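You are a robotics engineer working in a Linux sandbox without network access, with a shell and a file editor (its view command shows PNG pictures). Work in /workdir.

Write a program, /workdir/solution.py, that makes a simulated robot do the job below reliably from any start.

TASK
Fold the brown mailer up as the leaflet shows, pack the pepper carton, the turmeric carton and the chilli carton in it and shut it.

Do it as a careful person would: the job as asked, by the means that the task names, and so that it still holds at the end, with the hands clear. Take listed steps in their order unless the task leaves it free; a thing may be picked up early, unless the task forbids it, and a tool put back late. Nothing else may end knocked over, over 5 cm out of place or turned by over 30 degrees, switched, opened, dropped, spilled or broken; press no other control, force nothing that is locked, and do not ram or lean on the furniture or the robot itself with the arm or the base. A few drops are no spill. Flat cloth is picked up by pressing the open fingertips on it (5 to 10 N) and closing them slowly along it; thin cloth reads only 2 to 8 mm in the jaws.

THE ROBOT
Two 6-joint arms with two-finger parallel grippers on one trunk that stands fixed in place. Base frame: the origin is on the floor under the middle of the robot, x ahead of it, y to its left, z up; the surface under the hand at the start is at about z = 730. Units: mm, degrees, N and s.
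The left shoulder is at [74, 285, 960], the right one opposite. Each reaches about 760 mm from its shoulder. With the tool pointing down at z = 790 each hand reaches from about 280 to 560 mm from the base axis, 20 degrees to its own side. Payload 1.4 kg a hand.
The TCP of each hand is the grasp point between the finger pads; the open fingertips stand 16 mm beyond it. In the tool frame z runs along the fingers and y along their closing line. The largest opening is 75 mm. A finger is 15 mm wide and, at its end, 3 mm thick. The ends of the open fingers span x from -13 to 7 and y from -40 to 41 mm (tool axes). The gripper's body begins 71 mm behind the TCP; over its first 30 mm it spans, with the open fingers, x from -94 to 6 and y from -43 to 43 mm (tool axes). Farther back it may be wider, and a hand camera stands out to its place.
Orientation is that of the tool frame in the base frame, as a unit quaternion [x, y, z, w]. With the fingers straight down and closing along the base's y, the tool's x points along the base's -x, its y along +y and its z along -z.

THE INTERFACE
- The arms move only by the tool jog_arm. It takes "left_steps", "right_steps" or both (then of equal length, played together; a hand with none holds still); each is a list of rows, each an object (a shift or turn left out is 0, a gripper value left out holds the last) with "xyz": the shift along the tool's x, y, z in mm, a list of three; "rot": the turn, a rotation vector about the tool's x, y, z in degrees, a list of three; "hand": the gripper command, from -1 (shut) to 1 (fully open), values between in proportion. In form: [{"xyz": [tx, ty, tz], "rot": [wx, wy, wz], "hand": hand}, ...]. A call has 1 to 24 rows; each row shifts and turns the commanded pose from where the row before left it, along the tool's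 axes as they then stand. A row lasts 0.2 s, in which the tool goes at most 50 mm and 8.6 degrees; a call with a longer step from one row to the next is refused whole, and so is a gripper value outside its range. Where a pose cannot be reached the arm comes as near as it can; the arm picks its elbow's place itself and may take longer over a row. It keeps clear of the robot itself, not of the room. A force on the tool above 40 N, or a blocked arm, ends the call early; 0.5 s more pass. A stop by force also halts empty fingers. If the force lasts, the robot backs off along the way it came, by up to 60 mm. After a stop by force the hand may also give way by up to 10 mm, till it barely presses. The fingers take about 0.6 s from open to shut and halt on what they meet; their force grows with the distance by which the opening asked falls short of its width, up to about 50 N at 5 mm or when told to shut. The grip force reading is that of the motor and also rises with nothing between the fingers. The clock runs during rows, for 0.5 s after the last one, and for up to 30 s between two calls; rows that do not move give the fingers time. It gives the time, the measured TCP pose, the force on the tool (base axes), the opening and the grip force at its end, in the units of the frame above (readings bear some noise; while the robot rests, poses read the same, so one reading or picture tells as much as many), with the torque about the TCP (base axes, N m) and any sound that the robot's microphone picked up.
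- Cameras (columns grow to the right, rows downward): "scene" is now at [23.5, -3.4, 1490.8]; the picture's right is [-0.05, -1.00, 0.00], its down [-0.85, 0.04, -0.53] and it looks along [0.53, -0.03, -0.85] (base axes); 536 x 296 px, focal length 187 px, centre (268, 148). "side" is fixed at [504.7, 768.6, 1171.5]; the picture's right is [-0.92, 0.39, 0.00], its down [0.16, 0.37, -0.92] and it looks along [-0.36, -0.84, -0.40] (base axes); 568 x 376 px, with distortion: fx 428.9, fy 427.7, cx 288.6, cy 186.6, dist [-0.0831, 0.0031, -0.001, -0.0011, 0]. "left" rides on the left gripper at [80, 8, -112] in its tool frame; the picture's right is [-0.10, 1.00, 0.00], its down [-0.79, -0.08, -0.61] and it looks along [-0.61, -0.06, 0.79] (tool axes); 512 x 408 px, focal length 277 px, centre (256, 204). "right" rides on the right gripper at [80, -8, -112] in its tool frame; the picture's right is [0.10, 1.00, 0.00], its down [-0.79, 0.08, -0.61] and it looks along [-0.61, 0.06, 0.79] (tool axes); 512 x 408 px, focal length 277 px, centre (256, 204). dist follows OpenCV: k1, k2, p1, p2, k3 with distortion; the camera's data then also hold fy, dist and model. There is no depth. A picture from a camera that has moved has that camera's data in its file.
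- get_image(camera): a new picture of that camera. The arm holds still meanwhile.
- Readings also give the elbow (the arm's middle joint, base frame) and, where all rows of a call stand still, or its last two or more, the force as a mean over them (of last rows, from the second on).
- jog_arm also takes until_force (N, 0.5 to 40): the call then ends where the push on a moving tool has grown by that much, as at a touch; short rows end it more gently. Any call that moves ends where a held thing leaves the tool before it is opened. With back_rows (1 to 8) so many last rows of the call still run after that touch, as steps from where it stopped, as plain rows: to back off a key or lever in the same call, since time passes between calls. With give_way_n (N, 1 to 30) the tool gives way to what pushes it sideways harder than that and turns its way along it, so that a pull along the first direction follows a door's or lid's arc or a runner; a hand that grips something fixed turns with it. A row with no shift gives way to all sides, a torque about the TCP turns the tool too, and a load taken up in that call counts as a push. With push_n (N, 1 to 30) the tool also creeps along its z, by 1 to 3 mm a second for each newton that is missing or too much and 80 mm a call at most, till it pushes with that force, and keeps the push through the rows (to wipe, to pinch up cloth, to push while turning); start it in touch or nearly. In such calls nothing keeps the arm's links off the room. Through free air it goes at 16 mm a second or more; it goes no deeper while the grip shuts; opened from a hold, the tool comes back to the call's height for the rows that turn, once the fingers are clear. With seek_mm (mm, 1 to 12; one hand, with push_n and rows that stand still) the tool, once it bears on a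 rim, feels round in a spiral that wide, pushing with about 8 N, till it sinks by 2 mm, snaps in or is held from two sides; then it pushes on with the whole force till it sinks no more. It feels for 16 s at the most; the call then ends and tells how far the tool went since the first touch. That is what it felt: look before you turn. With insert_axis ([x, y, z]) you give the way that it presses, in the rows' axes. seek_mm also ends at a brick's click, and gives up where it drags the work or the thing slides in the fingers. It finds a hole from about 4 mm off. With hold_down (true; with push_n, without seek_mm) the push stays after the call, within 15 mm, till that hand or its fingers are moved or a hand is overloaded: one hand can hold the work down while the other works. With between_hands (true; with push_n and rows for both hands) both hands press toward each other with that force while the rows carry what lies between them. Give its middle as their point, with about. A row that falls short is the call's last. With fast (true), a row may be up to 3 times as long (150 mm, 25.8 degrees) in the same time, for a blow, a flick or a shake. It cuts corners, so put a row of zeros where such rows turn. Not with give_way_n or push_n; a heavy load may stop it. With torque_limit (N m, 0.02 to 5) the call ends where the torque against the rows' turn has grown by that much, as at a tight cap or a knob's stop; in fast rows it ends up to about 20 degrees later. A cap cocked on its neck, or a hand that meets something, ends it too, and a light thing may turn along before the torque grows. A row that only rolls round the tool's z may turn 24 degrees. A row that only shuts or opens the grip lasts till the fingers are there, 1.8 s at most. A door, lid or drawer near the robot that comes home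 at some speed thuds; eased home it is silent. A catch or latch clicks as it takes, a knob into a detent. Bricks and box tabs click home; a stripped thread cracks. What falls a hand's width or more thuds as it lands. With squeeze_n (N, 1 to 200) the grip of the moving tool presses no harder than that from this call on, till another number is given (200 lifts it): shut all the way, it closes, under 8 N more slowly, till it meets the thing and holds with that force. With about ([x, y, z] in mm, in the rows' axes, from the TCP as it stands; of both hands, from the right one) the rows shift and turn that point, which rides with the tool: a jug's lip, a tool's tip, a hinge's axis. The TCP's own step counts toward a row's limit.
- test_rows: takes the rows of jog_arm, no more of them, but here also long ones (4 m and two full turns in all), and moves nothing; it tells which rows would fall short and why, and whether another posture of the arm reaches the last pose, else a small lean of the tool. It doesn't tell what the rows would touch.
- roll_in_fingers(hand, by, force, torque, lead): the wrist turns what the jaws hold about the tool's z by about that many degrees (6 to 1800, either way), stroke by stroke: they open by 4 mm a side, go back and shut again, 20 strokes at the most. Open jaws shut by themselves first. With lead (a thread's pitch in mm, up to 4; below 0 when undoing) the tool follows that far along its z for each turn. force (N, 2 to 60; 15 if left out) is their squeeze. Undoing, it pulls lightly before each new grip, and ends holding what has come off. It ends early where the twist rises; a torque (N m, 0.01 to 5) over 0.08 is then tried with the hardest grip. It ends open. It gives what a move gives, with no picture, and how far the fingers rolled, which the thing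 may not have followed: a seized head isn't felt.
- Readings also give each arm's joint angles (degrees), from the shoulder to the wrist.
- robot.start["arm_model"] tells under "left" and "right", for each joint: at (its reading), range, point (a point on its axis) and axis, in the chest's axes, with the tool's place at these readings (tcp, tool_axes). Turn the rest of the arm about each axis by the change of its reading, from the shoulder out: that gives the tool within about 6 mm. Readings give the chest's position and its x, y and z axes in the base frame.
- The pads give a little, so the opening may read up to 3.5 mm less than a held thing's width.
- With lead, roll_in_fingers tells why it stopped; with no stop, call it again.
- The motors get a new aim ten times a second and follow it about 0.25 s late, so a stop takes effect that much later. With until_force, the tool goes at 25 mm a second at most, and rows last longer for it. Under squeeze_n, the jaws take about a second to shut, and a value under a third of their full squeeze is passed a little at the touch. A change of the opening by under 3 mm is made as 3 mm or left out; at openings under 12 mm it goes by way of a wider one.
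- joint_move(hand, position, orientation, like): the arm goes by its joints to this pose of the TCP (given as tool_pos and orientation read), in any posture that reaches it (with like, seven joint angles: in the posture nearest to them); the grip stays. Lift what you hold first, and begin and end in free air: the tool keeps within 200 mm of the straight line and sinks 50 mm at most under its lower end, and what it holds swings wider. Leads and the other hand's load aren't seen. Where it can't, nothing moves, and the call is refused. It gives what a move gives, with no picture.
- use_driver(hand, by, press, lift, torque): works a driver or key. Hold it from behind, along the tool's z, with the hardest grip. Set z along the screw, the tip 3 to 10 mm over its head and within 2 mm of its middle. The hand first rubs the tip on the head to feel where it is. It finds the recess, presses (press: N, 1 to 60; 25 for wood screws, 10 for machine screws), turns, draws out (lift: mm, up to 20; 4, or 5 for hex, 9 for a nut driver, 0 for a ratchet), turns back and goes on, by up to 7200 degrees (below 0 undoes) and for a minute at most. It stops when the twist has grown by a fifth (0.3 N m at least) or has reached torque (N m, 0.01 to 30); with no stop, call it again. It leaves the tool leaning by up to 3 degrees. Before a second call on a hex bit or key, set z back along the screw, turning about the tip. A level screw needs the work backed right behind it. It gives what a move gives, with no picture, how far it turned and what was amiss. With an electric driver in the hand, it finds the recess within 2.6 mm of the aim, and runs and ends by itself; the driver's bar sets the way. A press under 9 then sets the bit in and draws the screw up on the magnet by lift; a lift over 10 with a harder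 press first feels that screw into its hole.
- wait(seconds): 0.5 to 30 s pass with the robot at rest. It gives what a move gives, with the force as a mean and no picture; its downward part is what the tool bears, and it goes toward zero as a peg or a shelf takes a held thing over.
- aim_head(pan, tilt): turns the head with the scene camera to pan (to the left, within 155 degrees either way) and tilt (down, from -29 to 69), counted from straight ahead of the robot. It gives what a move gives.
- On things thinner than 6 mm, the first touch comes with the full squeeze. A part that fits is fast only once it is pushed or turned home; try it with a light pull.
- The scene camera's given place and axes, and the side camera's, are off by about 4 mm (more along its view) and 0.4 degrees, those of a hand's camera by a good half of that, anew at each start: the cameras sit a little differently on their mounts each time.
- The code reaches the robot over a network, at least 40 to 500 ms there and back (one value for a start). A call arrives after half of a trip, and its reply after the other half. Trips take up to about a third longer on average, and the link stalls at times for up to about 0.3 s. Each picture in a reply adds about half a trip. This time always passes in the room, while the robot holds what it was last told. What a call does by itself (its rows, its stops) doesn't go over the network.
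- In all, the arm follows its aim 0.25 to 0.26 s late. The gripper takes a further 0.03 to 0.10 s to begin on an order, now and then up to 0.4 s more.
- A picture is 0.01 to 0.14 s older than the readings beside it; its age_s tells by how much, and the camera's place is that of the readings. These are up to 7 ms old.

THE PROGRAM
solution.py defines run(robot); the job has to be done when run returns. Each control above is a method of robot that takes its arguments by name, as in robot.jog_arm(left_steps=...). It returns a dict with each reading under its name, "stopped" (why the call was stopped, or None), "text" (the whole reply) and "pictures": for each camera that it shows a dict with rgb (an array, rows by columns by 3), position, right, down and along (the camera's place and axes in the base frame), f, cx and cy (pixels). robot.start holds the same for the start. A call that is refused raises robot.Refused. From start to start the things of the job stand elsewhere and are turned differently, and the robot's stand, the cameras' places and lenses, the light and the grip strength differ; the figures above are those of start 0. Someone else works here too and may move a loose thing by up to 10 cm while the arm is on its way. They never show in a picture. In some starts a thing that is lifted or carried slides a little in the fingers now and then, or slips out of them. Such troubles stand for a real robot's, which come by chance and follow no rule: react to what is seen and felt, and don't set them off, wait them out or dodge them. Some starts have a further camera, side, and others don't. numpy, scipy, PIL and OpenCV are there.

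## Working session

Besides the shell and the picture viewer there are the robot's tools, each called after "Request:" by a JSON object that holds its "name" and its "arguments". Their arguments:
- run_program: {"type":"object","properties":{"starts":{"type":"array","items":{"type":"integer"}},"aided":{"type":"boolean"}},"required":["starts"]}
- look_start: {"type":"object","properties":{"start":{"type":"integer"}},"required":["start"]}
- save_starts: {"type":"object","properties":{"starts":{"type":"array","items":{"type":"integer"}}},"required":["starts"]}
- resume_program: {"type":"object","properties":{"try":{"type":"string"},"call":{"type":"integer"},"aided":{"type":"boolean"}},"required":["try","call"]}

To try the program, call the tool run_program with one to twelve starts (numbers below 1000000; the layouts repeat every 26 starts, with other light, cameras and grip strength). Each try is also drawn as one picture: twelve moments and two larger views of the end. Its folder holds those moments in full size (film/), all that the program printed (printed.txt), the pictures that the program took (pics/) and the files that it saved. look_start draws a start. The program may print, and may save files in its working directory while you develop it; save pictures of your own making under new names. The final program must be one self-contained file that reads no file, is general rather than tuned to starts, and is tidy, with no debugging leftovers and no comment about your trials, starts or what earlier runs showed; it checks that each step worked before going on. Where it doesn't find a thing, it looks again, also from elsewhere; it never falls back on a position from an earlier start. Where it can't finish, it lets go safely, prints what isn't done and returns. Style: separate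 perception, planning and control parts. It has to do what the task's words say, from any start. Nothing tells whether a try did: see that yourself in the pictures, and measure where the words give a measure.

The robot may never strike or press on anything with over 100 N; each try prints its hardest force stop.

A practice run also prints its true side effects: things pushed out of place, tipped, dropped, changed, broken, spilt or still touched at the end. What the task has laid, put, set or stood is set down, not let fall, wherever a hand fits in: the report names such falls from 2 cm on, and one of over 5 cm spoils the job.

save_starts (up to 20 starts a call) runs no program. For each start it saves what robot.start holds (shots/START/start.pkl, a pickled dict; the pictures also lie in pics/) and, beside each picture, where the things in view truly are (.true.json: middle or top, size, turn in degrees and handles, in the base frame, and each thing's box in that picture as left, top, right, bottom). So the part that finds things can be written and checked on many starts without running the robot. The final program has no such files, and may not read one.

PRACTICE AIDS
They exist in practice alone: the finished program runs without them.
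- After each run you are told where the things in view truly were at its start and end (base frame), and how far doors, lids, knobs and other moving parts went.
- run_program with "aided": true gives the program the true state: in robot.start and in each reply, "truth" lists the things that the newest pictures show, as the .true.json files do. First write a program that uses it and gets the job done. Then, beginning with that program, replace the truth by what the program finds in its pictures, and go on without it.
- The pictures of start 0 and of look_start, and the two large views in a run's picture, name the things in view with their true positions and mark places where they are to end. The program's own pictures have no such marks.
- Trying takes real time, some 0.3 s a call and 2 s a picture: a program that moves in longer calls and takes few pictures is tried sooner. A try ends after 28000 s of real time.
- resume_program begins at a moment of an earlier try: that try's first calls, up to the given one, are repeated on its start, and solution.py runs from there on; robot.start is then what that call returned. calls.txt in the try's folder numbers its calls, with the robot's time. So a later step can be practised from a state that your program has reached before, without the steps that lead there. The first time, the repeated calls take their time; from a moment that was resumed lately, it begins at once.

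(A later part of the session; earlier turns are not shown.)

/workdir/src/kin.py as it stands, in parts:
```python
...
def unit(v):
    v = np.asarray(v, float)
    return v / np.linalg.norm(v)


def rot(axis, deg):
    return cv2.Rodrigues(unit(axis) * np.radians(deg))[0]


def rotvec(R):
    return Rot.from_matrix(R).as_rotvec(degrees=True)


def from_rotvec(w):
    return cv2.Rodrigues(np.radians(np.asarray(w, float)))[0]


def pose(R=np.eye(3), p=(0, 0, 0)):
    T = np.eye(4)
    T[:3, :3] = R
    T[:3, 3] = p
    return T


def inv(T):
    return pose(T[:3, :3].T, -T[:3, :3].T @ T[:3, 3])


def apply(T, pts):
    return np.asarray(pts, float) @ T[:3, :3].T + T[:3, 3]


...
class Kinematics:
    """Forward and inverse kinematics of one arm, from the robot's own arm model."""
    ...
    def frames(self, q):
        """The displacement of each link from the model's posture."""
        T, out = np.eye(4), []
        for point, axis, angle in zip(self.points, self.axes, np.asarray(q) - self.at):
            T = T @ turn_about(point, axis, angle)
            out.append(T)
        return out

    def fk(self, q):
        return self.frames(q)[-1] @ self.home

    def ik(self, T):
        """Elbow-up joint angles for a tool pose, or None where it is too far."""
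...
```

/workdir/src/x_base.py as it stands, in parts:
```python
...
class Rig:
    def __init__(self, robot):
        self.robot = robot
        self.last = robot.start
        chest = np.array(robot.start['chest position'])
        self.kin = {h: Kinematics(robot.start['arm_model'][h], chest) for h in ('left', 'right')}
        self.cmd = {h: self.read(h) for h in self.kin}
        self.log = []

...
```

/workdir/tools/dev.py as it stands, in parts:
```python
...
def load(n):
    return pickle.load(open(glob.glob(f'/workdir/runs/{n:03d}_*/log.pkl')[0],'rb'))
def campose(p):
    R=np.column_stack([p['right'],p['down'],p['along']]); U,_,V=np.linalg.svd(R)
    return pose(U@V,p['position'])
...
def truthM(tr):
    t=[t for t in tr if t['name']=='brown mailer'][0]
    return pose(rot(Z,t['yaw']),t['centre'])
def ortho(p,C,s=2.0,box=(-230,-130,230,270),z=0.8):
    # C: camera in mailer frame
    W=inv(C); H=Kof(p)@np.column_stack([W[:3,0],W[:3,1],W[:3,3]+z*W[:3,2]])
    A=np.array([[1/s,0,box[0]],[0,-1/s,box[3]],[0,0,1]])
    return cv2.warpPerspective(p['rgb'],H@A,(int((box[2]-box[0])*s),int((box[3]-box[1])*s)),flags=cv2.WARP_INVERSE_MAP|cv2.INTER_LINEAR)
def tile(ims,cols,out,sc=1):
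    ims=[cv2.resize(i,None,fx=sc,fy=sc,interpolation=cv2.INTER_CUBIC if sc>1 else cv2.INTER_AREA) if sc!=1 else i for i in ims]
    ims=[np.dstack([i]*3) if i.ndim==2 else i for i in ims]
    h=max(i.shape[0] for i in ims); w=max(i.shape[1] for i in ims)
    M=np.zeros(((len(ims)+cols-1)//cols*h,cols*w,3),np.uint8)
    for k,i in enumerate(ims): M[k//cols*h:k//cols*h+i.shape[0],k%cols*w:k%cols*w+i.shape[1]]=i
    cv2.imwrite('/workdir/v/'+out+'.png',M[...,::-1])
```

View /workdir/v/a.png

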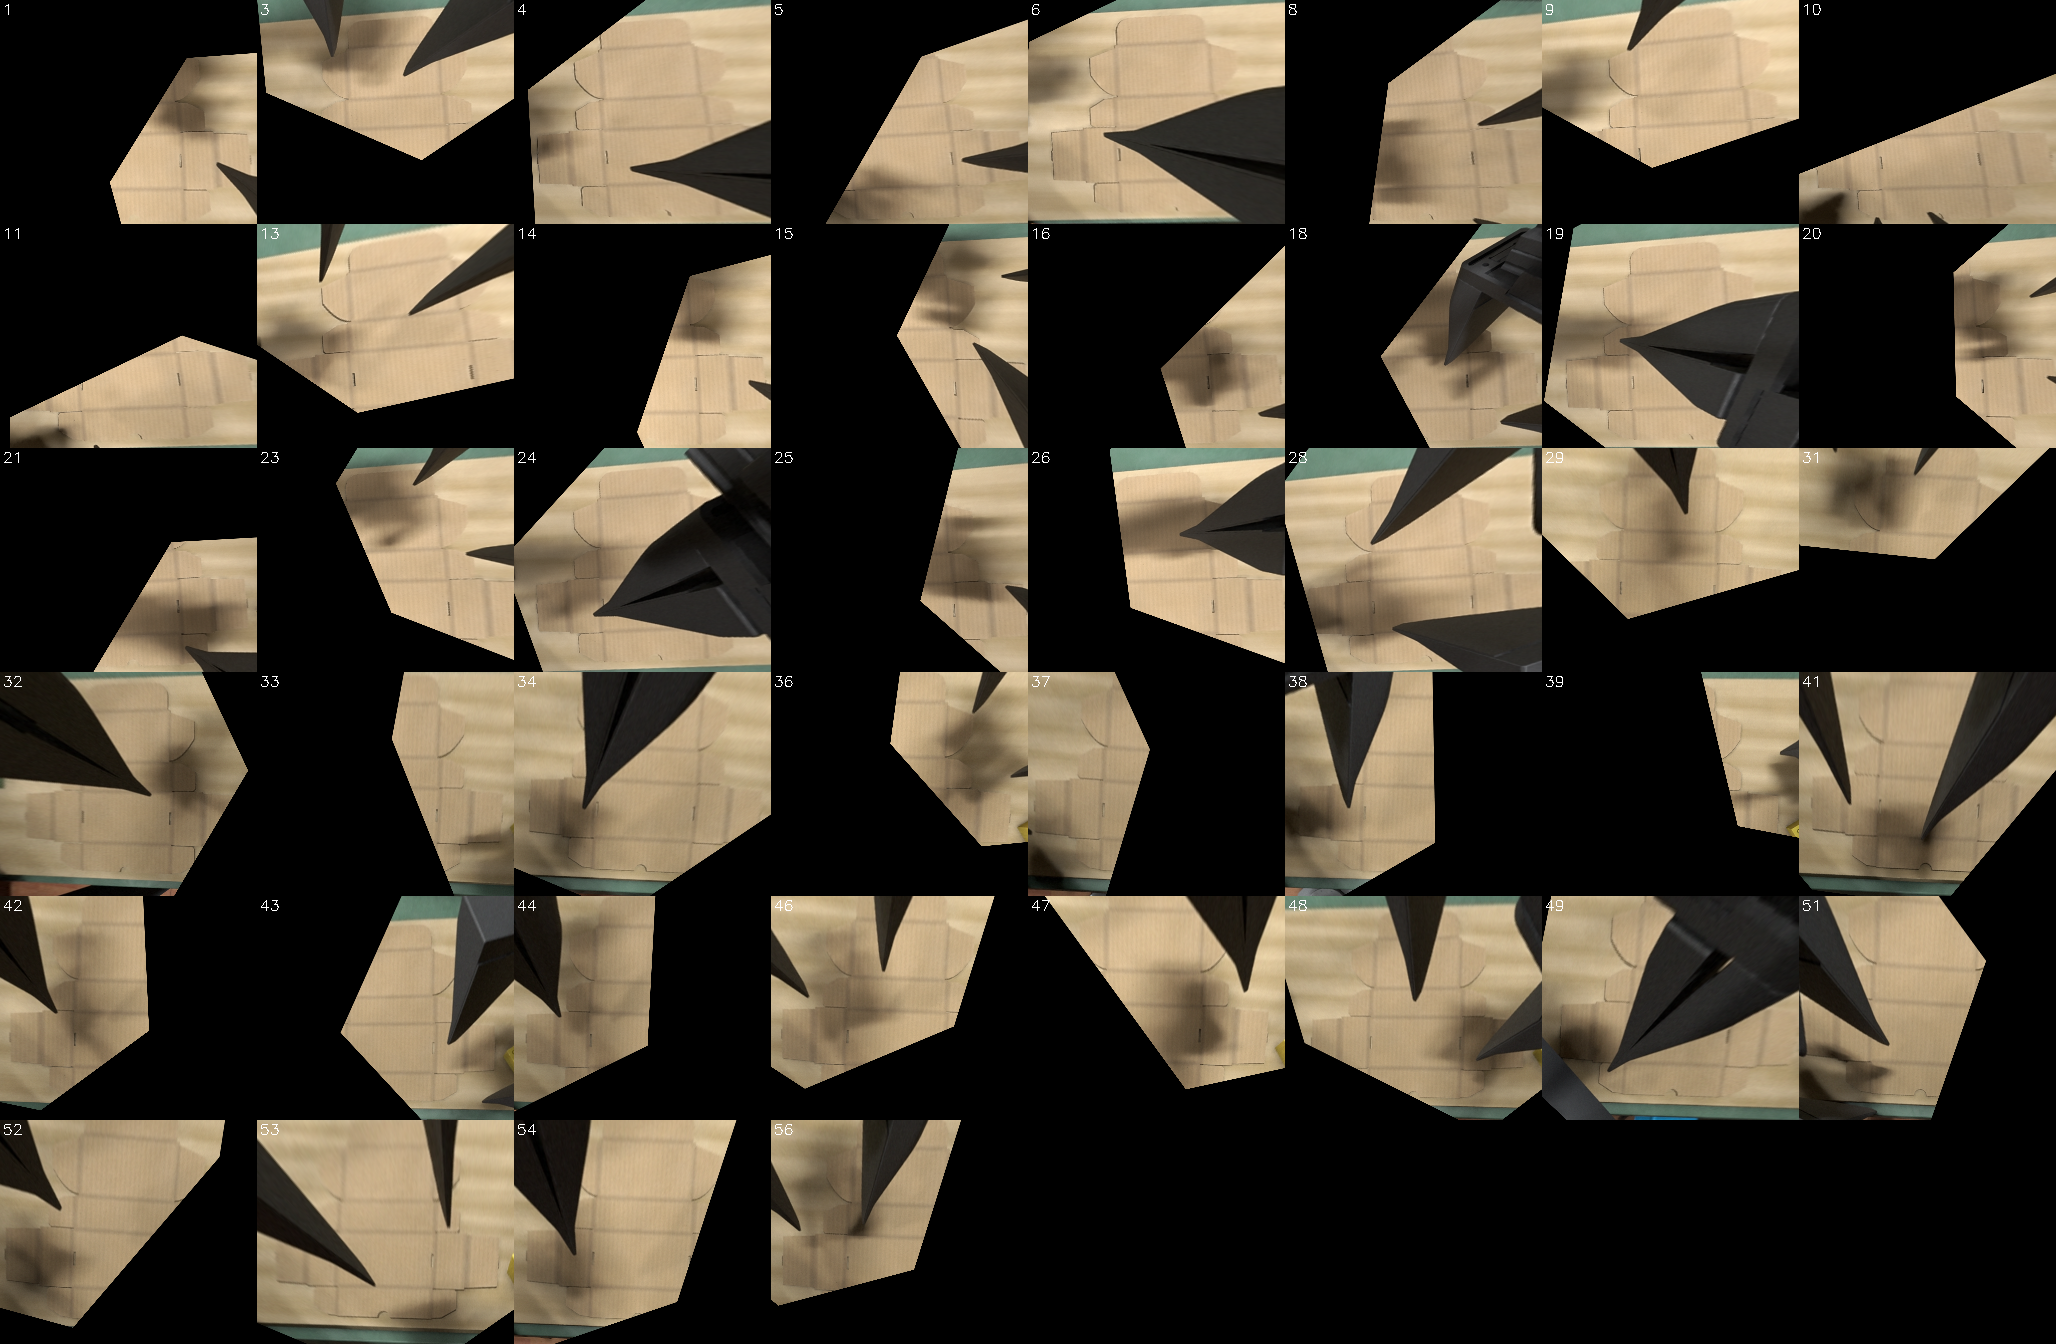

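```bash
cd /workdir; python3 - <<'E'
import sys; sys.path.insert(0,'tools')
from dev import *
L=load(4); M=truthM(L['start']['truth'])
S=[e for e in L['log'] if e['tag']=='shot']
ims=[]
for i in [4,53]:
    p=S[i]['pic']; o=ortho(p,inv(M)@campose(p),2.0).astype(np.float32)
    o=o/(cv2.GaussianBlur(o,(0,0),25).mean(2,keepdims=True)+5)
    o=(o-np.median(o.reshape(-1,3),0))*600+150
    ims.append(np.clip(o,0,255).astype(np.uint8))
tile(ims,2,'a')
E
```

```text
(no output)
```

View /workdir/v/a.png

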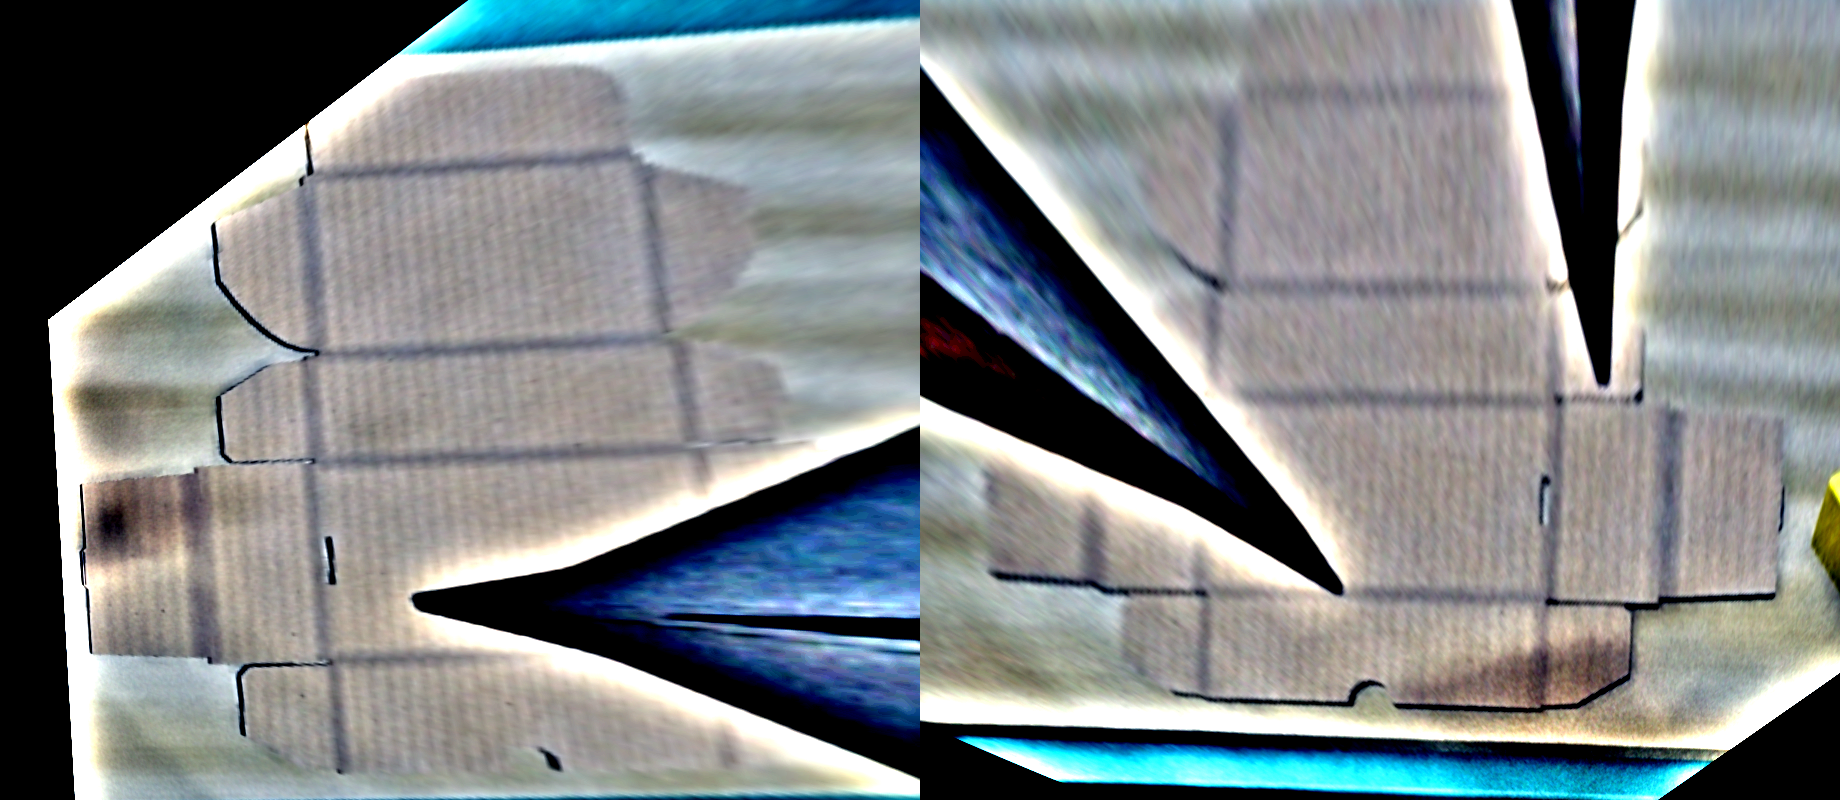

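```bash
cd /workdir; cat > tools/flat0.py <<'E'
from dev import *
from scipy.ndimage import map_coordinates as mc
CRE=[((-83,-46),(83,-46)),((-83,46),(83,46)),((-77,98),(77,98)),((-74,188),(74,188))]
for s in (-1,1):
    CRE+=[((s*85.5,-44),(s*85.5,44)),((s*140.5,-42),(s*140.5,42)),((s*83,50),(s*83,95)),((s*83,-50),(s*83,-95)),((s*77,102),(s*77,184))]
def samples(segs,step=5):
    P,N=[],[]
    for a,b in segs:
        a,b=np.array(a,float),np.array(b,float); n=max(1,int(np.linalg.norm(b-a)/step)); d=unit(b-a)
        for t in (np.arange(n)+.5)/n: P.append(a+(b-a)*t); N.append([d[1],-d[0]])
    return np.array(P),np.array(N)
P,N=samples(CRE)
box=(-260,-160,260,300)
def ridge(p,C):
    o=ortho(p,C,1.0,box).astype(np.float32)
    ok=((o[...,0]>60)&(o[...,0]>o[...,1]*1.08)&(o[...,1]>o[...,2]*1.1)&(o[...,0]<o[...,1]*1.5)).astype(np.uint8)
    ok=cv2.erode(ok,np.ones((11,11))).astype(np.float32)
    l=np.log(o.mean(2)+5); l=cv2.medianBlur(l,5)
    out=[]
    for sx,sy,ax in ((1.5,4,1),(4,1.5,0)):
        g=cv2.GaussianBlur(l,(0,0),sx,sigmaY=sy)
        r=np.minimum(np.roll(g,5,ax),np.roll(g,-5,ax))*0.5+0.25*(np.roll(g,5,ax)+np.roll(g,-5,ax))-g
        out.append(np.clip(r,-.05,.12)*ok)
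    return out
def px(Q): return [box[3]-Q[...,1],Q[...,0]-box[0]]
def fit(p,C):
    r=ridge(p,C); vert=abs(N[:,0])>.5
    best=None
    for a in np.arange(-10,10.1,1):
        Q=P@rot(Z,a)[:2,:2].T
        g=np.mgrid[-40:41:2,-40:41:2].reshape(2,-1).T
        QQ=Q[None]+g[:,None]
        s=mc(r[0],px(QQ[:,vert]),order=0).sum(1)+mc(r[1],px(QQ[:,~vert]),order=0).sum(1)
        if best is None or s.max()>best[0]: best=(s.max(),a,g[s.argmax()])
    C0=C.copy()
    C=inv(pose(rot(Z,best[1]),[*best[2],0]))@C
    for reach in (10,8,6,4,3,3):
        r=ridge(p,C); ts=np.arange(-reach,reach+.1,.25)
        QQ=P[:,None]+N[:,None]*ts[None,:,None]
        s=np.where(vert[:,None],mc(r[0],px(QQ),order=3),mc(r[1],px(QQ),order=3))
        k=s.argmax(1); good=(s.max(1)>0.02)&(k>0)&(k<len(ts)-1)
        Q=np.c_[QQ[np.arange(len(P)),k],np.full(len(P),.8)][good]
        rays=apply(inv(C),Q)
        from scipy.optimize import least_squares
        def CC(x): return pose(C[:3,:3]@from_rotvec(x[:3]),C[:3,3]+x[3:])
        def res(x):
            c=CC(x); d=rays@c[:3,:3].T; h=c[:3,3]+d*((.8-c[2,3])/d[:,2:3])
            return np.r_[((h[:,:2]-P[good])*N[good]).sum(1),rotvec(C0[:3,:3].T@c[:3,:3])*.05,(c[:3,3]-C0[:3,3])*.02]
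        sol=least_squares(res,np.zeros(6),loss='cauchy',f_scale=.7); C=CC(sol.x)
    return C,good.sum(),np.median(abs(sol.fun[:-6]))
if __name__=='__main__':
    L=load(4); M=truthM(L['start']['truth'])
    S=[e for e in L['log'] if e['tag']=='shot'][1:]
    out=[]
    for i,e in enumerate(S):
        p=e['pic']; C0=inv(M)@campose(p); C,n,m=fit(p,C0)
        h=e['cam']; T0=inv(M)@pose(Rot.from_quat(e['state'][h+'_orientation']).as_matrix(),e['state'][h+'_tool_pos'])
        T=C@inv(C0)@T0
        print(i+1,h[0],e['name'],n,round(m,2),'rot(tool)',rotvec(T0[:3,:3].T@T[:3,:3]).round(1),'tcp',(T0[:3,:3].T@(T[:3,3]-T0[:3,3])).round(1),np.delete(e['state'][h+'_joint angles'],2).round(0))
        out.append((e,C,n,m))
    pickle.dump(out,open('/workdir/v/fits4.pkl','wb'))
E
cd tools; python3 flat0.py
```

```text
1 l a 77 0.25 rot(tool) [-0.6  2.4  1.7] tcp [5.8 5.9 3.3] [ 33.  63.  43.  60.  69. -37.]
2 l b 79 0.25 rot(tool) [-0.6  2.4  1.6] tcp [5.8 5.8 3.6] [ 33.  63.  43.  60.  69. -37.]
3 l a 124 0.5 rot(tool) [-3.5  1.8  2.7] tcp [-6.   4.1  1.4] [18. 39. 86. 50. 87. 45.]
4 l a 202 0.26 rot(tool) [-1.4  2.3  2.4] tcp [-0.   9.   5.3] [ 32.  -3. 140.  17.  76.  -4.]
5 l a 136 0.28 rot(tool) [-1.3  3.2  3.3] tcp [ 2.8 10.5  8.3] [ 59.  26. 103.  32. 104. -10.]
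6 l a 147 0.25 rot(tool) [0.  2.1 2. ] tcp [-1.4  5.2  2.3] [ 14.   8. 126.  38.  70. -32.]
7 l b 149 0.25 rot(tool) [-0.   2.1  1.9] tcp [-1.4  4.9  2.3] [ 14.   8. 126.  38.  70. -32.]
8 l a 152 0.48 rot(tool) [-1.2  2.3  3.2] tcp [ 3.5 12.   6.4] [ 44.  21. 116.  10.  91.  -1.]
9 l a 146 0.27 rot(tool) [-2.7  0.8  3.5] tcp [-2.9  7.5  3.4] [ 27.   4. 133.  19. 104.  45.]
10 l a 131 0.26 rot(tool) [0.2 2.4 4.4] tcp [10.7  7.3 11.4] [ 75.   6. 143.   3. 119. -39.]
11 l a 102 0.25 rot(tool) [0.7 2.5 4.2] tcp [10.  8.  8.] [ 67.  19. 124.  17. 104. -38.]
12 l b 102 0.24 rot(tool) [0.6 2.4 4.1] tcp [10.5  8.3  8.4] [ 67.  19. 125.  17. 104. -38.]
13 l a 158 0.26 rot(tool) [-2.5  0.3  3.9] tcp [-3.6  9.5  7.3] [ 40.   8. 138.   7. 114.  50.]
14 l a 88 0.26 rot(tool) [-1.3  2.6  1.5] tcp [5.1 5.1 3.3] [ 31.  66.  36.  64.  68. -27.]
15 l a 79 0.25 rot(tool) [1.6 2.5 2.2] tcp [4.6 7.7 8.2] [ 26.  62.  50.  46.  79. -35.]
16 l a 41 0.3 rot(tool) [-7.9  3.8 -0.4] tcp [ 7.8 -6.4 -8.7] [40. 48. 79. 24. 72. 17.]
17 l b 48 0.27 rot(tool) [-6.4  3.1  0.8] tcp [ 3.7  2.  -0.8] [40. 48. 79. 24. 72. 17.]
18 l a 76 0.46 rot(tool) [-2.1  1.1  1.5] tcp [-1.5 13.1  4.5] [34. 69. 36. 71. 69. 23.]
19 l a 126 0.24 rot(tool) [-0.8  2.9  3. ] tcp [-0.1 10.4  2.9] [ 36.  21. 114.  38. 100. -13.]
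20 l a 66 0.26 rot(tool) [-3.5  1.9  2.1] tcp [3.1 7.5 4.2] [32. 52. 69. 28. 83. -5.]
21 l a 64 0.27 rot(tool) [-2.7  3.2  1.9] tcp [4.4 5.5 9.1] [ 48.  64.  40.  68.  86. -22.]
22 l b 68 0.26 rot(tool) [-2.2  3.   2.1] tcp [4.8 6.2 8.2] [ 48.  64.  40.  68.  86. -22.]
23 l a 114 0.28 rot(tool) [-1.4  2.2  2.6] tcp [-0.1  9.4  3.3] [22. 37. 93. 24. 83.  6.]
24 l a 138 0.26 rot(tool) [-2.2  1.5  2.4] tcp [-3.9 10.7  3.3] [ 37.  22. 111.  44.  82.  18.]
25 l a 54 0.23 rot(tool) [-4.7  2.2  2.4] tcp [5.5 5.5 4.6] [ 39.  54.  59.  38. 103. -13.]
26 l a 101 0.27 rot(tool) [-0.8  2.6  3.4] tcp [-0.9 11.2  3.8] [ 32.  63.  46.  67. 101.   1.]
27 l b 101 0.26 rot(tool) [-0.9  2.6  3.3] tcp [-0.5 11.2  3.9] [ 33.  63.  47.  67. 101.   1.]
28 l a 175 0.26 rot(tool) [-2.   1.9  3.2] tcp [-5.1 12.9  3.8] [ 47.  27.  97.  56. 104.  25.]
29 r a 147 0.49 rot(tool) [-1.8  1.7 -2.7] tcp [11.8 -3.6  4.8] [ 43.  54.  53.  58.  99. -12.]
30 r b 147 0.5 rot(tool) [-1.7  1.7 -2.7] tcp [12.  -3.6  4.9] [ 43.  54.  53.  58.  99. -12.]
31 r a 0 nan rot(tool) [0. 0. 0.] tcp [ 0. -0. -0.] [53. 66. 40. 46. 96. 18.]
32 r a 173 0.27 rot(tool) [-2.1 -0.9 -1.5] tcp [11.  -0.7  0.4] [ 29.  65.  39.  76.  74. -70.]
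33 r a 86 0.25 rot(tool) [-0.6  2.8 -2. ] tcp [ 4.2 -6.2 -1.6] [ 13.  23. 119.   7.  81.  39.]
34 r a 164 0.26 rot(tool) [ 0.5  2.8 -2.8] tcp [  8.3 -15.2   2.4] [ 58.  26. 105.  31.  94.  39.]
35 r b 164 0.26 rot(tool) [ 0.5  2.9 -2.7] tcp [  8.4 -15.1   1.8] [ 58.  26. 106.  31.  94.  39.]
36 r a 60 0.2 rot(tool) [ 0.9  3.  -2.5] tcp [ 5.6 -9.1 -0.1] [31. 62. 48. 51. 99. 37.]
37 r a 93 0.37 rot(tool) [-2.1  1.3 -2.2] tcp [17.5  3.8  7.3] [ 65.  15. 118.  23.  88. -45.]
38 r a 57 0.27 rot(tool) [2.7 6.  1.7] tcp [-48.  -21.2  13.4] [62. 48. 62. 70. 88. -7.]
39 r a 7 0.14 rot(tool) [-0.3 -1.6  1.7] tcp [-6.  -3.4  0.1] [16. 71. 39. 49. 72. 56.]
40 r b 7 0.14 rot(tool) [-0.4 -1.7  1.8] tcp [-6.1 -3.5 -0. ] [16. 71. 39. 49. 72. 56.]
41 r a 157 0.3 rot(tool) [-0.5  2.2 -2.2] tcp [11.2 -9.5 -0.1] [ 45.  22. 123.   9.  81.  12.]
42 r a 128 0.32 rot(tool) [-2.2  1.3 -1.2] tcp [15.7 -7.  -0.3] [ 48.  50.  71.  47.  74. -27.]
43 r a 158 0.24 rot(tool) [-2.   1.5 -1.5] tcp [-0.3 -4.1 -2.5] [13. 59. 58. 73. 73. 20.]
44 r a 108 0.52 rot(tool) [-1.4  2.1 -0.9] tcp [14.4 -7.9 -0.8] [ 51.  61.  51.  63.  74. -16.]
45 r b 108 0.49 rot(tool) [-1.2  2.3 -0.8] tcp [14.2 -7.4 -0.9] [ 51.  61.  51.  63.  74. -16.]
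46 r a 160 0.51 rot(tool) [-1.4  2.  -2. ] tcp [14.1 -6.6  5.4] [ 52.  44.  74.  44.  90. -10.]
47 r a 69 0.26 rot(tool) [-3.4 -6.3 -1.1] tcp [-16.   -3.6  19.7] [ 38.  38.  96.  19. 114. -14.]
48 r a 208 0.26 rot(tool) [-1.2  1.3 -1.3] tcp [ 5.  -6.1 -2.7] [23. 42. 81. 51. 70. 10.]
49 r a 45 0.26 rot(tool) [-2.3  3.2 -3.6] tcp [-14.6 -54.7 -14.6] [ 64.  40.  89.  51. 104.  69.]
50 r b 43 0.21 rot(tool) [-4.2  3.6 -4. ] tcp [-11.1 -60.  -23.3] [ 64.  40.  89.  51. 104.  69.]
51 r a 67 0.23 rot(tool) [4.8 1.3 0.5] tcp [18.5 30.7  9.4] [ 68.  28. 119.  18. 114. -46.]
52 r a 59 0.26 rot(tool) [ 3.4  3.  -1.8] tcp [-13.6 -19.1  23.8] [ 60.  31. 103.  18. 104. -28.]
53 r a 112 0.46 rot(tool) [-2.8  0.2 -2. ] tcp [-31.6 -21.9  28.8] [ 23.  12. 130.   9.  73. -44.]
54 r a 193 0.27 rot(tool) [-1.4  1.9 -2.4] tcp [14.4 -8.6  5.1] [55. 32. 95. 38. 89. -3.]
55 r b 192 0.25 rot(tool) [-1.3  1.9 -2.3] tcp [14.2 -8.4  5.6] [55. 32. 95. 38. 89. -3.]
56 r a 92 0.26 rot(tool) [-1.3  1.9 -2. ] tcp [ 13.5 -10.2   5. ] [52. 64. 45. 62. 85. -2.]
numpy/_core/fromnumeric.py:3860: RuntimeWarning: Mean of empty slice.
  return _methods._mean(a, axis=axis, dtype=dtype,
numpy/_core/_methods.py:144: RuntimeWarning: invalid value encountered in scalar divide
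  ret = ret.dtype.type(ret / rcount)
```

```bash
cd /workdir/tools; python3 - <<'E'
from dev import *
L=load(4); M=truthM(L['start']['truth']); st=L['start']
kin={h:Kinematics(st['arm_model'][h],np.array(st['chest position'])) for h in ('left','right')}
F=pickle.load(open('/workdir/v/fits4.pkl','rb'))
acc=0;W=0
for i,(e,C,n,m) in enumerate(F):
    if n<100 or i+1 in (53,): continue
    h=e['cam']; p=e['pic']; C0=campose(p)
    T0=pose(Rot.from_quat(e['state'][h+'_orientation']).as_matrix(),e['state'][h+'_tool_pos'])
    T=M@C@inv(C0)@T0
    q=kin[h].ik(T0); qr=np.delete(e['state'][h+'_joint angles'],2)
    print(i+1,h[0],n,q.round(0),'dq',(kin[h].ik(T)-q).round(1),'read-cmd',(q-kin[h].ik(e['cmd'][h])).round(1), (q-qr).round(1).max())
    o=ortho(p,C,4.0,(-210,-110,210,250)).astype(np.float32)
    ok=((o[...,0]>30)&(o[...,0]>o[...,2]*1.25)).astype(np.uint8); ok=cv2.erode(cv2.dilate(ok,np.ones((15,15))),np.ones((45,45))).astype(np.float32)
    gy,gx=np.mgrid[0:o.shape[0],0:o.shape[1]]; d=np.sqrt((gx/4-210-C[0,3])**2+(250-gy/4-C[1,3])**2+C[2,3]**2)
    w=ok*(C[2,3]/d)**2/d**4*1e9
    l=np.log(o+3); l-= (cv2.GaussianBlur(l.mean(2)*ok,(0,0),40)/(cv2.GaussianBlur(ok,(0,0),40)+1e-6))[...,None]
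    l-=np.median(l[ok>0],0)
    acc=acc+l*w[...,None];W=W+w
A=acc/(W[...,None]+1e-9); A2=(acc+acc[:,::-1])/((W+W[:,::-1])[...,None]+1e-9)
g=A2.mean(2,keepdims=True); im=np.clip(140+g*400+(A2-g)*1500,0,255).astype(np.uint8)[:,840:].copy()
im=cv2.resize(im,None,fx=1.25,fy=1.25)
for u in range(0,210,10):
    for v in range(-110,250,10):
        cv2.circle(im,(int(u*5),int((250-v)*5)),2 if (u%50 or v%50) else 4,(0,0,255),-1)
for u in range(0,210,50): cv2.putText(im,str(u),(u*5,14),0,.6,(0,0,255),2)
for v in range(-100,250,50): cv2.putText(im,str(v),(0,(250-v)*5),0,.6,(0,0,255),2)
tile([im],1,'a')
E
```

```text
3 l 124 [18. 39. 86. 50. 87. 45.] dq [-0.2  4.2 -6.8  6.3  1.2 -3. ] read-cmd [-0.1 -0.3 -0.3  0.4 -0.2 -0. ] 0.0
4 l 202 [ 32.  -3. 140.  17.  76.  -4.] dq [-0.2  3.1 -2.2  1.3  1.5 -3. ] read-cmd [-0.1 -0.2 -0.3  0.8 -0.2 -0. ] 0.1
5 l 136 [ 59.  26. 103.  32. 105. -10.] dq [-0.8  3.1 -3.3  2.9  1.7 -3.3] read-cmd [ 0.1 -0.3  0.2 -0.   0.1  0.4] 0.1
6 l 147 [ 14.   8. 126.  38.  70. -32.] dq [ 0.4  2.4 -2.3  1.6  1.2 -2.1] read-cmd [ 0.  -0.5  0.1  0.3  0.2  0.1] 0.1
7 l 149 [ 14.   8. 126.  38.  70. -32.] dq [ 0.5  2.4 -2.3  1.6  1.2 -2.1] read-cmd [ 0.  -0.5  0.1  0.3  0.2  0.1] 0.1
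8 l 152 [ 44.  21. 117.  10.  91.  -1.] dq [-0.9  2.2 -2.2  2.1  0.9 -3.9] read-cmd [ 0.2 -0.3  0.1  0.5  0.1  0.1] 0.2
9 l 146 [ 27.   4. 134.  19. 104.  45.] dq [-0.4  2.  -2.2  2.6  1.3 -3.3] read-cmd [-0.2 -0.3 -0.1  0.3 -0.3 -0.2] 0.1
10 l 131 [ 75.   6. 143.   3. 119. -39.] dq [-2.5  2.5 -0.6 -1.   0.3 -5.9] read-cmd [0. 0. 0. 0. 0. 0.] 0.1
11 l 102 [ 67.  19. 124.  17. 104. -38.] dq [-1.6  2.2 -1.3  1.2  0.6 -5.1] read-cmd [ 0.1 -0.1 -0.5  0.8  0.4 -0.1] 0.1
12 l 102 [ 67.  19. 125.  17. 104. -38.] dq [-1.7  2.1 -1.2  1.   0.6 -5.2] read-cmd [-0.1 -0.  -0.3  0.5  0.3 -0.1] 0.1
13 l 158 [ 40.   8. 138.   7. 114.  50.] dq [-1.1  2.  -1.6  1.4  1.  -4.1] read-cmd [-0.1 -0.1 -0.   0.1 -0.1  0. ] 0.1
19 l 126 [ 36.  22. 114.  38. 100. -13.] dq [-0.7  2.8 -3.3  3.   1.4 -3.3] read-cmd [ 0.  -0.1 -0.4  0.6 -0.   0.1] 0.1
23 l 114 [22. 37. 93. 24. 83.  6.] dq [-0.4  2.2 -3.4  3.6  1.  -3.3] read-cmd [ 0.1 -0.2 -0.3  0.4  0.5  0. ] 0.1
24 l 138 [ 37.  22. 111.  44.  82.  18.] dq [-0.7  2.5 -2.3  2.1  1.7 -3.3] read-cmd [ 0.1  0.2 -0.4  0.2 -0.1  0. ] 0.1
26 l 101 [ 33.  63.  46.  67. 101.   1.] dq [ -0.8   5.7 -10.1   7.    0.8  -3.7] read-cmd [ 0.  -0.2 -0.1  0.3  0.1 -0.1] 0.1
27 l 101 [ 33.  63.  46.  67. 101.   1.] dq [-0.8  5.3 -9.5  6.6  0.9 -3.6] read-cmd [ 0.   0.  -0.2  0.4  0.1 -0.1] 0.2
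28 l 175 [ 47.  27.  97.  56. 104.  25.] dq [-1.4  2.4 -2.8  2.6  1.2 -4. ] read-cmd [ 0.1  0.  -0.1  0.1 -0.1  0. ] 0.1
29 r 147 [ 43.  54.  53.  58.  99. -12.] dq [-1.  -0.3  1.8  0.5 -1.6 -3.4] read-cmd [-0.1 -0.3  0.   0.2 -0.2 -0.2] 0.1
30 r 147 [ 43.  54.  53.  58.  99. -12.] dq [-1.  -0.4  2.   0.3 -1.5 -3.4] read-cmd [-0.  -0.1 -0.2  0.5 -0.1 -0.2] 0.2
32 r 173 [ 29.  65.  39.  76.  74. -70.] dq [-1.6  2.2 -3.4  3.5 -1.5 -3.6] read-cmd [ 0.1 -0.3  1.  -0.6  0.3  0.2] 0.1
34 r 164 [ 58.  26. 105.  31.  94.  39.] dq [-1.4  0.   1.3  1.1 -1.7 -3.9] read-cmd [ 0.2 -0.3  0.2 -0.1 -0.1  0.3] 0.2
35 r 164 [ 58.  26. 106.  30.  94.  39.] dq [-1.4 -0.   1.2  1.3 -1.7 -3.9] read-cmd [ 0.2 -0.3  0.4 -0.2 -0.1  0.3] 0.1
41 r 157 [ 45.  22. 123.   9.  81.  12.] dq [-1.3  0.4  0.8  1.2 -1.5 -3.8] read-cmd [-0.   0.  -0.3  0.4 -0.1  0.2] 0.2
42 r 128 [ 49.  50.  71.  47.  74. -27.] dq [-1.9  0.4  0.5  1.9 -1.6 -3.8] read-cmd [-0.  -0.5  0.3  0.2  0.2  0.2] -0.0
43 r 158 [13. 59. 58. 73. 73. 20.] dq [-1.2  1.  -1.4  1.6 -2.2 -2.9] read-cmd [ 0.1 -0.4  0.6 -0.3  0.2 -0.2] 0.1
44 r 108 [ 51.  61.  51.  63.  74. -16.] dq [-1.4  0.   1.   1.9 -0.8 -3.1] read-cmd [-0.1  0.1 -0.6  0.5 -0.2  0.1] 0.2
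45 r 108 [ 51.  61.  51.  63.  74. -16.] dq [-1.3  0.2  0.6  2.2 -0.5 -2.8] read-cmd [-0.1  0.1 -0.5  0.4 -0.2  0.2] 0.3
46 r 160 [ 52.  44.  75.  43.  90. -10.] dq [-1.3  0.2  1.5  0.5 -1.4 -3.2] read-cmd [-0.1  0.1 -0.7  0.7  0.  -0.1] 0.2
48 r 208 [23. 42. 81. 51. 71. 10.] dq [-1.1 -0.   0.3  1.2 -1.5 -2.8] read-cmd [ 0.2 -0.1 -0.3  0.4  0.3 -0.1] 0.1
54 r 193 [55. 32. 95. 38. 89. -3.] dq [-1.6  0.   2.   0.  -1.6 -4. ] read-cmd [-0.  -0.2  0.1  0.1 -0.1 -0.1] 0.1
55 r 192 [55. 32. 95. 38. 89. -3.] dq [-1.5  0.1  2.  -0.  -1.5 -3.8] read-cmd [-0.  -0.2  0.1  0.1 -0.1 -0.1] 0.1
```

View /workdir/v/a.png

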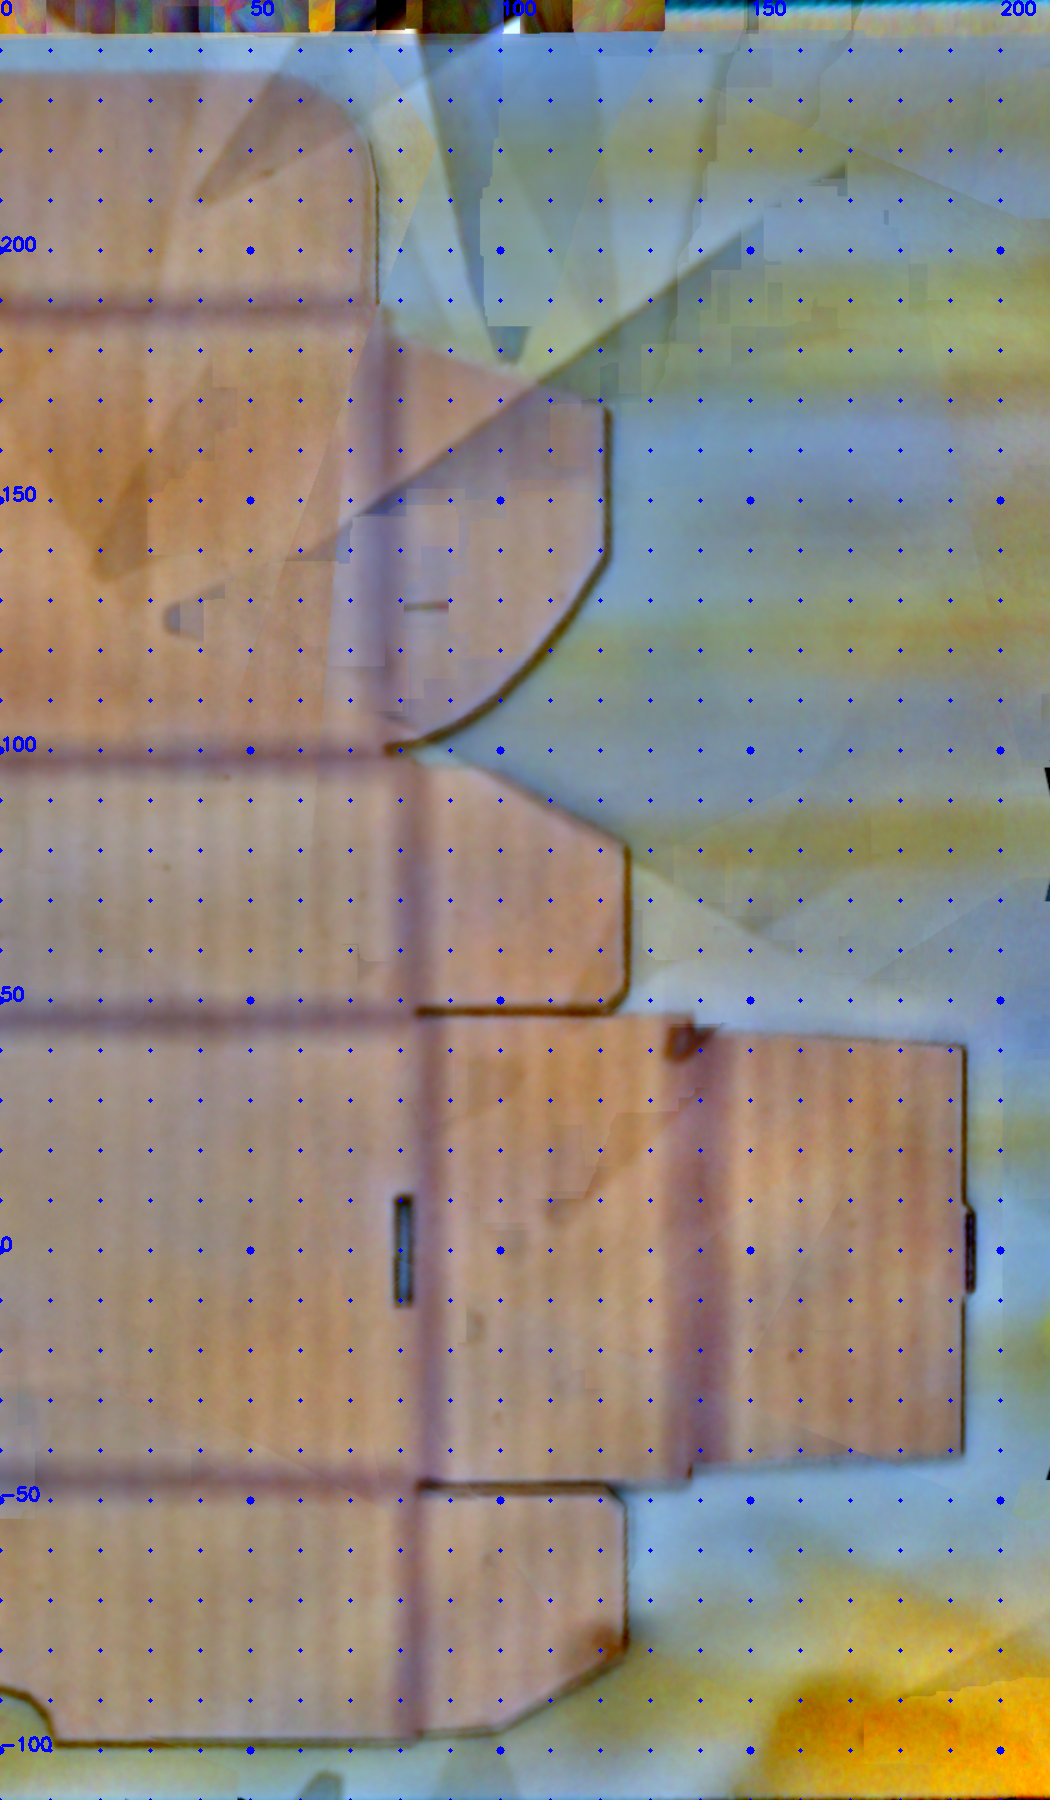

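```bash
cd /workdir/tools; cat > cal0.py <<'E'
from dev import *
from flat0 import P,N
from scipy.optimize import least_squares
L=load(4); M=truthM(L['start']['truth']); st=L['start']
kin={h:Kinematics(st['arm_model'][h],np.array(st['chest position'])) for h in ('left','right')}
F=pickle.load(open('/workdir/v/fits4.pkl','rb'))
def gravity(k,q):
    fr=k.frames(q); 
    coms=[None,(k.points[1]+k.points[2])/2,(k.points[2]+k.points[3])/2,(k.points[3]+k.points[4])/2,apply(k.home,[-44,0,-150]),apply(k.home,[-38,0,-95])]
    ms=[0,1.3,1.0,.45,.4,.75]
    tau=np.zeros(6)
    for j in range(6):
        a=fr[j][:3,:3]@k.axes[j]; p=apply(fr[j],k.points[j])
        for l in range(max(j,1),6): tau[j]+=np.cross((apply(fr[l],coms[l])-p)/1000,-9.81*ms[l]*Z)@a
    return tau
for h in kin:
    D=[]
    for i,(e,C,n,m) in enumerate(F):
        if n<100 or i+1 in (53,) or e['cam']!=h or e['name']=='b': continue
        p=e['pic']; C0=campose(p)
        T0=pose(Rot.from_quat(e['state'][h+'_orientation']).as_matrix(),e['state'][h+'_tool_pos'])
        q=kin[h].ik(T0)
        Q=apply(inv(C),np.c_[P,np.zeros(len(P))]); uv=Q[:,:2]/Q[:,2:]*277+[256,204]
        ok=(Q[:,2]>0)&(uv[:,0]>0)&(uv[:,0]<512)&(uv[:,1]>0)&(uv[:,1]<260)
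        Q=Q[ok][::6]
        D.append((i+1,q,inv(T0)@C0,M@C,Q,gravity(kin[h],q)))
    print(h,D[0][2])
    for name,use in [('off',[0]),('off+flex',[0,1]),('off+base',[0,2]),('off+flex+base',[0,1,2]),('off+flex+eye',[0,1,3]),('off+flex+eye+scale',[0,1,3,4]),('all',[0,1,2,3,4])]:
        def Cm(x,d):
            x=x.reshape(-1,6); z=np.zeros((5,6)); z[use]=x
            T=kin[h].fk(d[1]+z[0]+z[1]*d[5]+z[4]*np.radians(d[1]-[30,40,90,40,90,0]))
            return pose(np.eye(3),kin[h].base)@pose(from_rotvec(z[2,:3]),z[2,3:])@pose(np.eye(3),-kin[h].base)@T@d[2]@pose(from_rotvec(z[3,:3]),z[3,3:])
        def res(x):
            r=[]
            for d in D:
                Q=apply(inv(Cm(x,d))@d[3],d[4]); r.append((Q[:,:2]/Q[:,2:]-d[4][:,:2]/d[4][:,2:]).ravel()*277)
            return np.r_[np.concatenate(r),x*.3]
        s=least_squares(res,np.zeros(6*len(use)))
        print(name,'rms px',np.sqrt(np.mean(s.fun**2)).round(2)); print(s.x.reshape(-1,6))
        if name in('all','off+flex+base'):
            for d in D:
                Tt=d[3]@inv(d[2]); Tm=Cm(s.x,d)@inv(d[2]); E=inv(Tm)@Tt
                if name=='all': print('   ',d[0],rotvec(E[:3,:3]).round(1),E[:3,3].round(1),d[5].round(1))
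E
python3 cal0.py
```

```text
left [[  -0.1    -0.79   -0.61   79.31]
 [   1.     -0.08   -0.06    6.58]
 [  -0.     -0.61    0.79 -109.8 ]
 [   0.      0.      0.      1.  ]]
off rms px 2.96
[[-0.94  0.49 -0.16  0.91  0.84 -3.49]]
off+flex rms px 2.02
[[-0.77  2.68 -0.79  2.1   0.95 -3.32]
 [-0.   -0.1  -0.26  0.47 -2.96  2.65]]
off+base rms px 1.15
[[-0.13  0.64 -0.32  2.27  0.74 -3.17]
 [ 0.35 -0.25  0.13 10.4  -2.19  0.33]]
off+flex+base rms px 1.02
[[-0.1  -0.33  0.08  2.8   0.78 -3.08]
 [-0.    0.03 -0.15  0.13 -1.39 -4.36]
 [ 0.62  0.12  0.11  9.99 -2.02 -2.79]]
off+flex+eye rms px 1.87
[[-0.66  0.34  0.43  2.47  1.07  2.  ]
 [ 0.    0.01 -0.49  1.64 -0.37 -0.27]
 [ 0.37 -3.49  4.   12.82 -4.5   5.92]]
off+flex+eye+scale rms px 1.36
[[ -0.59  -0.07  -1.39   2.93   0.88   2.26]
 [ -0.     0.12  -0.21   0.22   4.89 -14.97]
 [ -0.22  -3.47   4.38  13.24  -3.85   4.39]
 [ -1.26  -1.29   0.02  -0.8    2.11   0.22]]
all rms px 0.66
[[-0.05  0.52  2.14  1.5   0.43 -1.54]
 [-0.   -0.02 -0.33  1.5   3.43  5.3 ]
 [ 0.64 -0.53  0.05 12.33 -4.69 -1.23]
 [ 0.02 -0.74  1.    5.17  0.96 -0.32]
 [ 0.24  0.65  0.12  1.53  2.36  0.21]]
    3 [-0.7  0.9  0.2] [-1.7 -1.4 -0.7] [ 0.  10.3  5.1  0.2  0.1 -0. ]
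    4 [-0.5 -0.1 -0.2] [-0.5 -1.6  1.6] [ 0.   4.6  5.   0.7  0.1 -0. ]
    5 [-0.6  0.2 -0.5] [-1.2 -1.9  1.4] [ 0.   9.   5.3  0.6 -0.1  0. ]
    6 [-0.3 -0.1 -0.2] [-0.2 -1.6  1. ] [ 0.   5.9  4.8  0.3  0.2 -0. ]
    8 [-0.2 -0.5 -0.1] [ 0.7 -0.5  0.2] [ 0.   8.2  5.2  0.9 -0.   0. ]
    9 [-0.1  0.1  0. ] [ 0.3  0.3 -1.4] [ 0.   5.6  5.   0.7 -0.1 -0. ]
    10 [-0.3 -0.2 -0.1] [ 0.6 -0.3  2.9] [ 0.   5.2  4.4  0.7 -0.3  0. ]
    11 [-0.2 -0.3  0.3] [ 0.3 -1.2  1. ] [ 0.   7.3  4.6  0.6 -0.2  0. ]
    13 [0.1 0.1 0. ] [-0.  -0.3  0.1] [ 0.   5.7  4.5  0.7 -0.2 -0. ]
    19 [-0.1  0.1 -0.2] [ 0.1 -0.   0.2] [ 0.   7.8  4.7  0.2 -0.1  0. ]
    23 [-0.  -0.3 -0.1] [ 0.8  0.3 -1.3] [ 0.  10.4  5.4  0.7  0.1 -0. ]
    24 [-0.3 -0.5  0. ] [-0.2 -0.1  1.7] [ 0.   7.8  4.7  0.1  0.1 -0. ]
    26 [ 0.5 -0.5  0.1] [0.5 1.1 0.5] [ 0.  12.8  5.3  0.1 -0.1  0. ]
    28 [ 0.4 -0.1 -0.1] [-0.6  1.6  0.6] [ 0.   8.7  4.9  0.  -0.1  0. ]
right [[   0.1    -0.79   -0.61   79.43]
 [   1.      0.08    0.06   -8.41]
 [  -0.     -0.61    0.79 -111.55]
 [   0.      0.      0.      1.  ]]
off rms px 2.81
[[-2.42  0.14  1.27  0.74 -3.34 -3.95]]
off+flex rms px 2.48
[[-2.33 -1.28  1.51  0.42 -3.31 -4.03]
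 [ 0.    0.11 -0.04  1.45  1.18  0.44]]
off+base rms px 1.61
[[-0.37  2.29 -0.03  1.31 -3.17 -2.6 ]
 [-0.01 -2.23 -0.36  5.12 -7.22 -2.37]]
off+flex+base rms px 1.17
[[-0.5  -0.82  2.5   1.69 -3.42 -2.81]
 [ 0.    0.2  -0.37  1.08  2.99  1.02]
 [ 0.18 -2.51 -0.49  6.06 -3.15 -8.86]]
off+flex+eye rms px 1.96
[[ -0.91   8.45  -7.76   0.27  -0.9   -3.65]
 [ -0.    -0.39   1.25  -1.2   -7.19   3.14]
 [ -0.99  -0.05   1.06   0.45   7.44 -20.73]]
off+flex+eye+scale rms px 1.39
[[ -0.88  17.92 -19.44   2.37  -1.23  -0.54]
 [  0.    -1.28   3.38  -3.2   -8.53 -10.34]
 [ -1.6    1.95  -1.95  -5.2    5.23 -17.45]
 [ -1.14   6.95   1.36  -1.76  -2.64  -0.26]]
all rms px 0.68
[[-0.27  6.32 -3.42  0.59 -2.51 -2.26]
 [-0.   -0.38  0.7   0.74  5.79 -5.09]
 [-0.09 -1.79 -0.27  7.41 -3.51  1.62]
 [-0.24  0.31 -0.07  0.84 -2.16 -4.34]
 [-0.14  2.57  0.63  0.79  2.15  0.  ]]
    29 [ 0.3 -0.  -0.2] [-0.3  1.   0.1] [ 0.  12.4  5.6  0.5 -0.1  0. ]
    32 [ 0.1  0.2 -0.1] [-0.4  0.1 -0.3] [ 0.  12.9  5.3  0.1  0.1 -0. ]
    34 [-0.3  0.4 -0.3] [ 0.1 -1.8 -1.9] [ 0.   8.8  5.2  0.6 -0.  -0. ]
    41 [ 0.1  0.1 -0.1] [0.2 0.9 0. ] [ 0.   7.8  4.6  0.7  0.1 -0. ]
    42 [-0.2  0.   0.3] [ 0.2 -0.6 -1.2] [ 0.  11.8  5.3  0.4  0.1 -0. ]
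    43 [-0.5  0.  -0. ] [-0.9 -1.   1.7] [ 0.  12.   4.9 -0.2  0.2 -0. ]
    44 [0.2 0.5 0.3] [ 0.9  1.7 -2.6] [ 0.  12.7  5.3  0.2  0.1 -0. ]
    46 [ 0.2 -0.1  0.3] [-0.9  0.   1.4] [ 0.  11.4  5.5  0.5 -0.   0. ]
    48 [ 0.  -0.1  0.1] [1.  0.2 0.5] [ 0.  10.8  5.1  0.2  0.2 -0. ]
    54 [-0.1 -0.4 -0.3] [ 0.3 -0.9  1.6] [ 0.   9.7  5.2  0.4  0.  -0. ]
```

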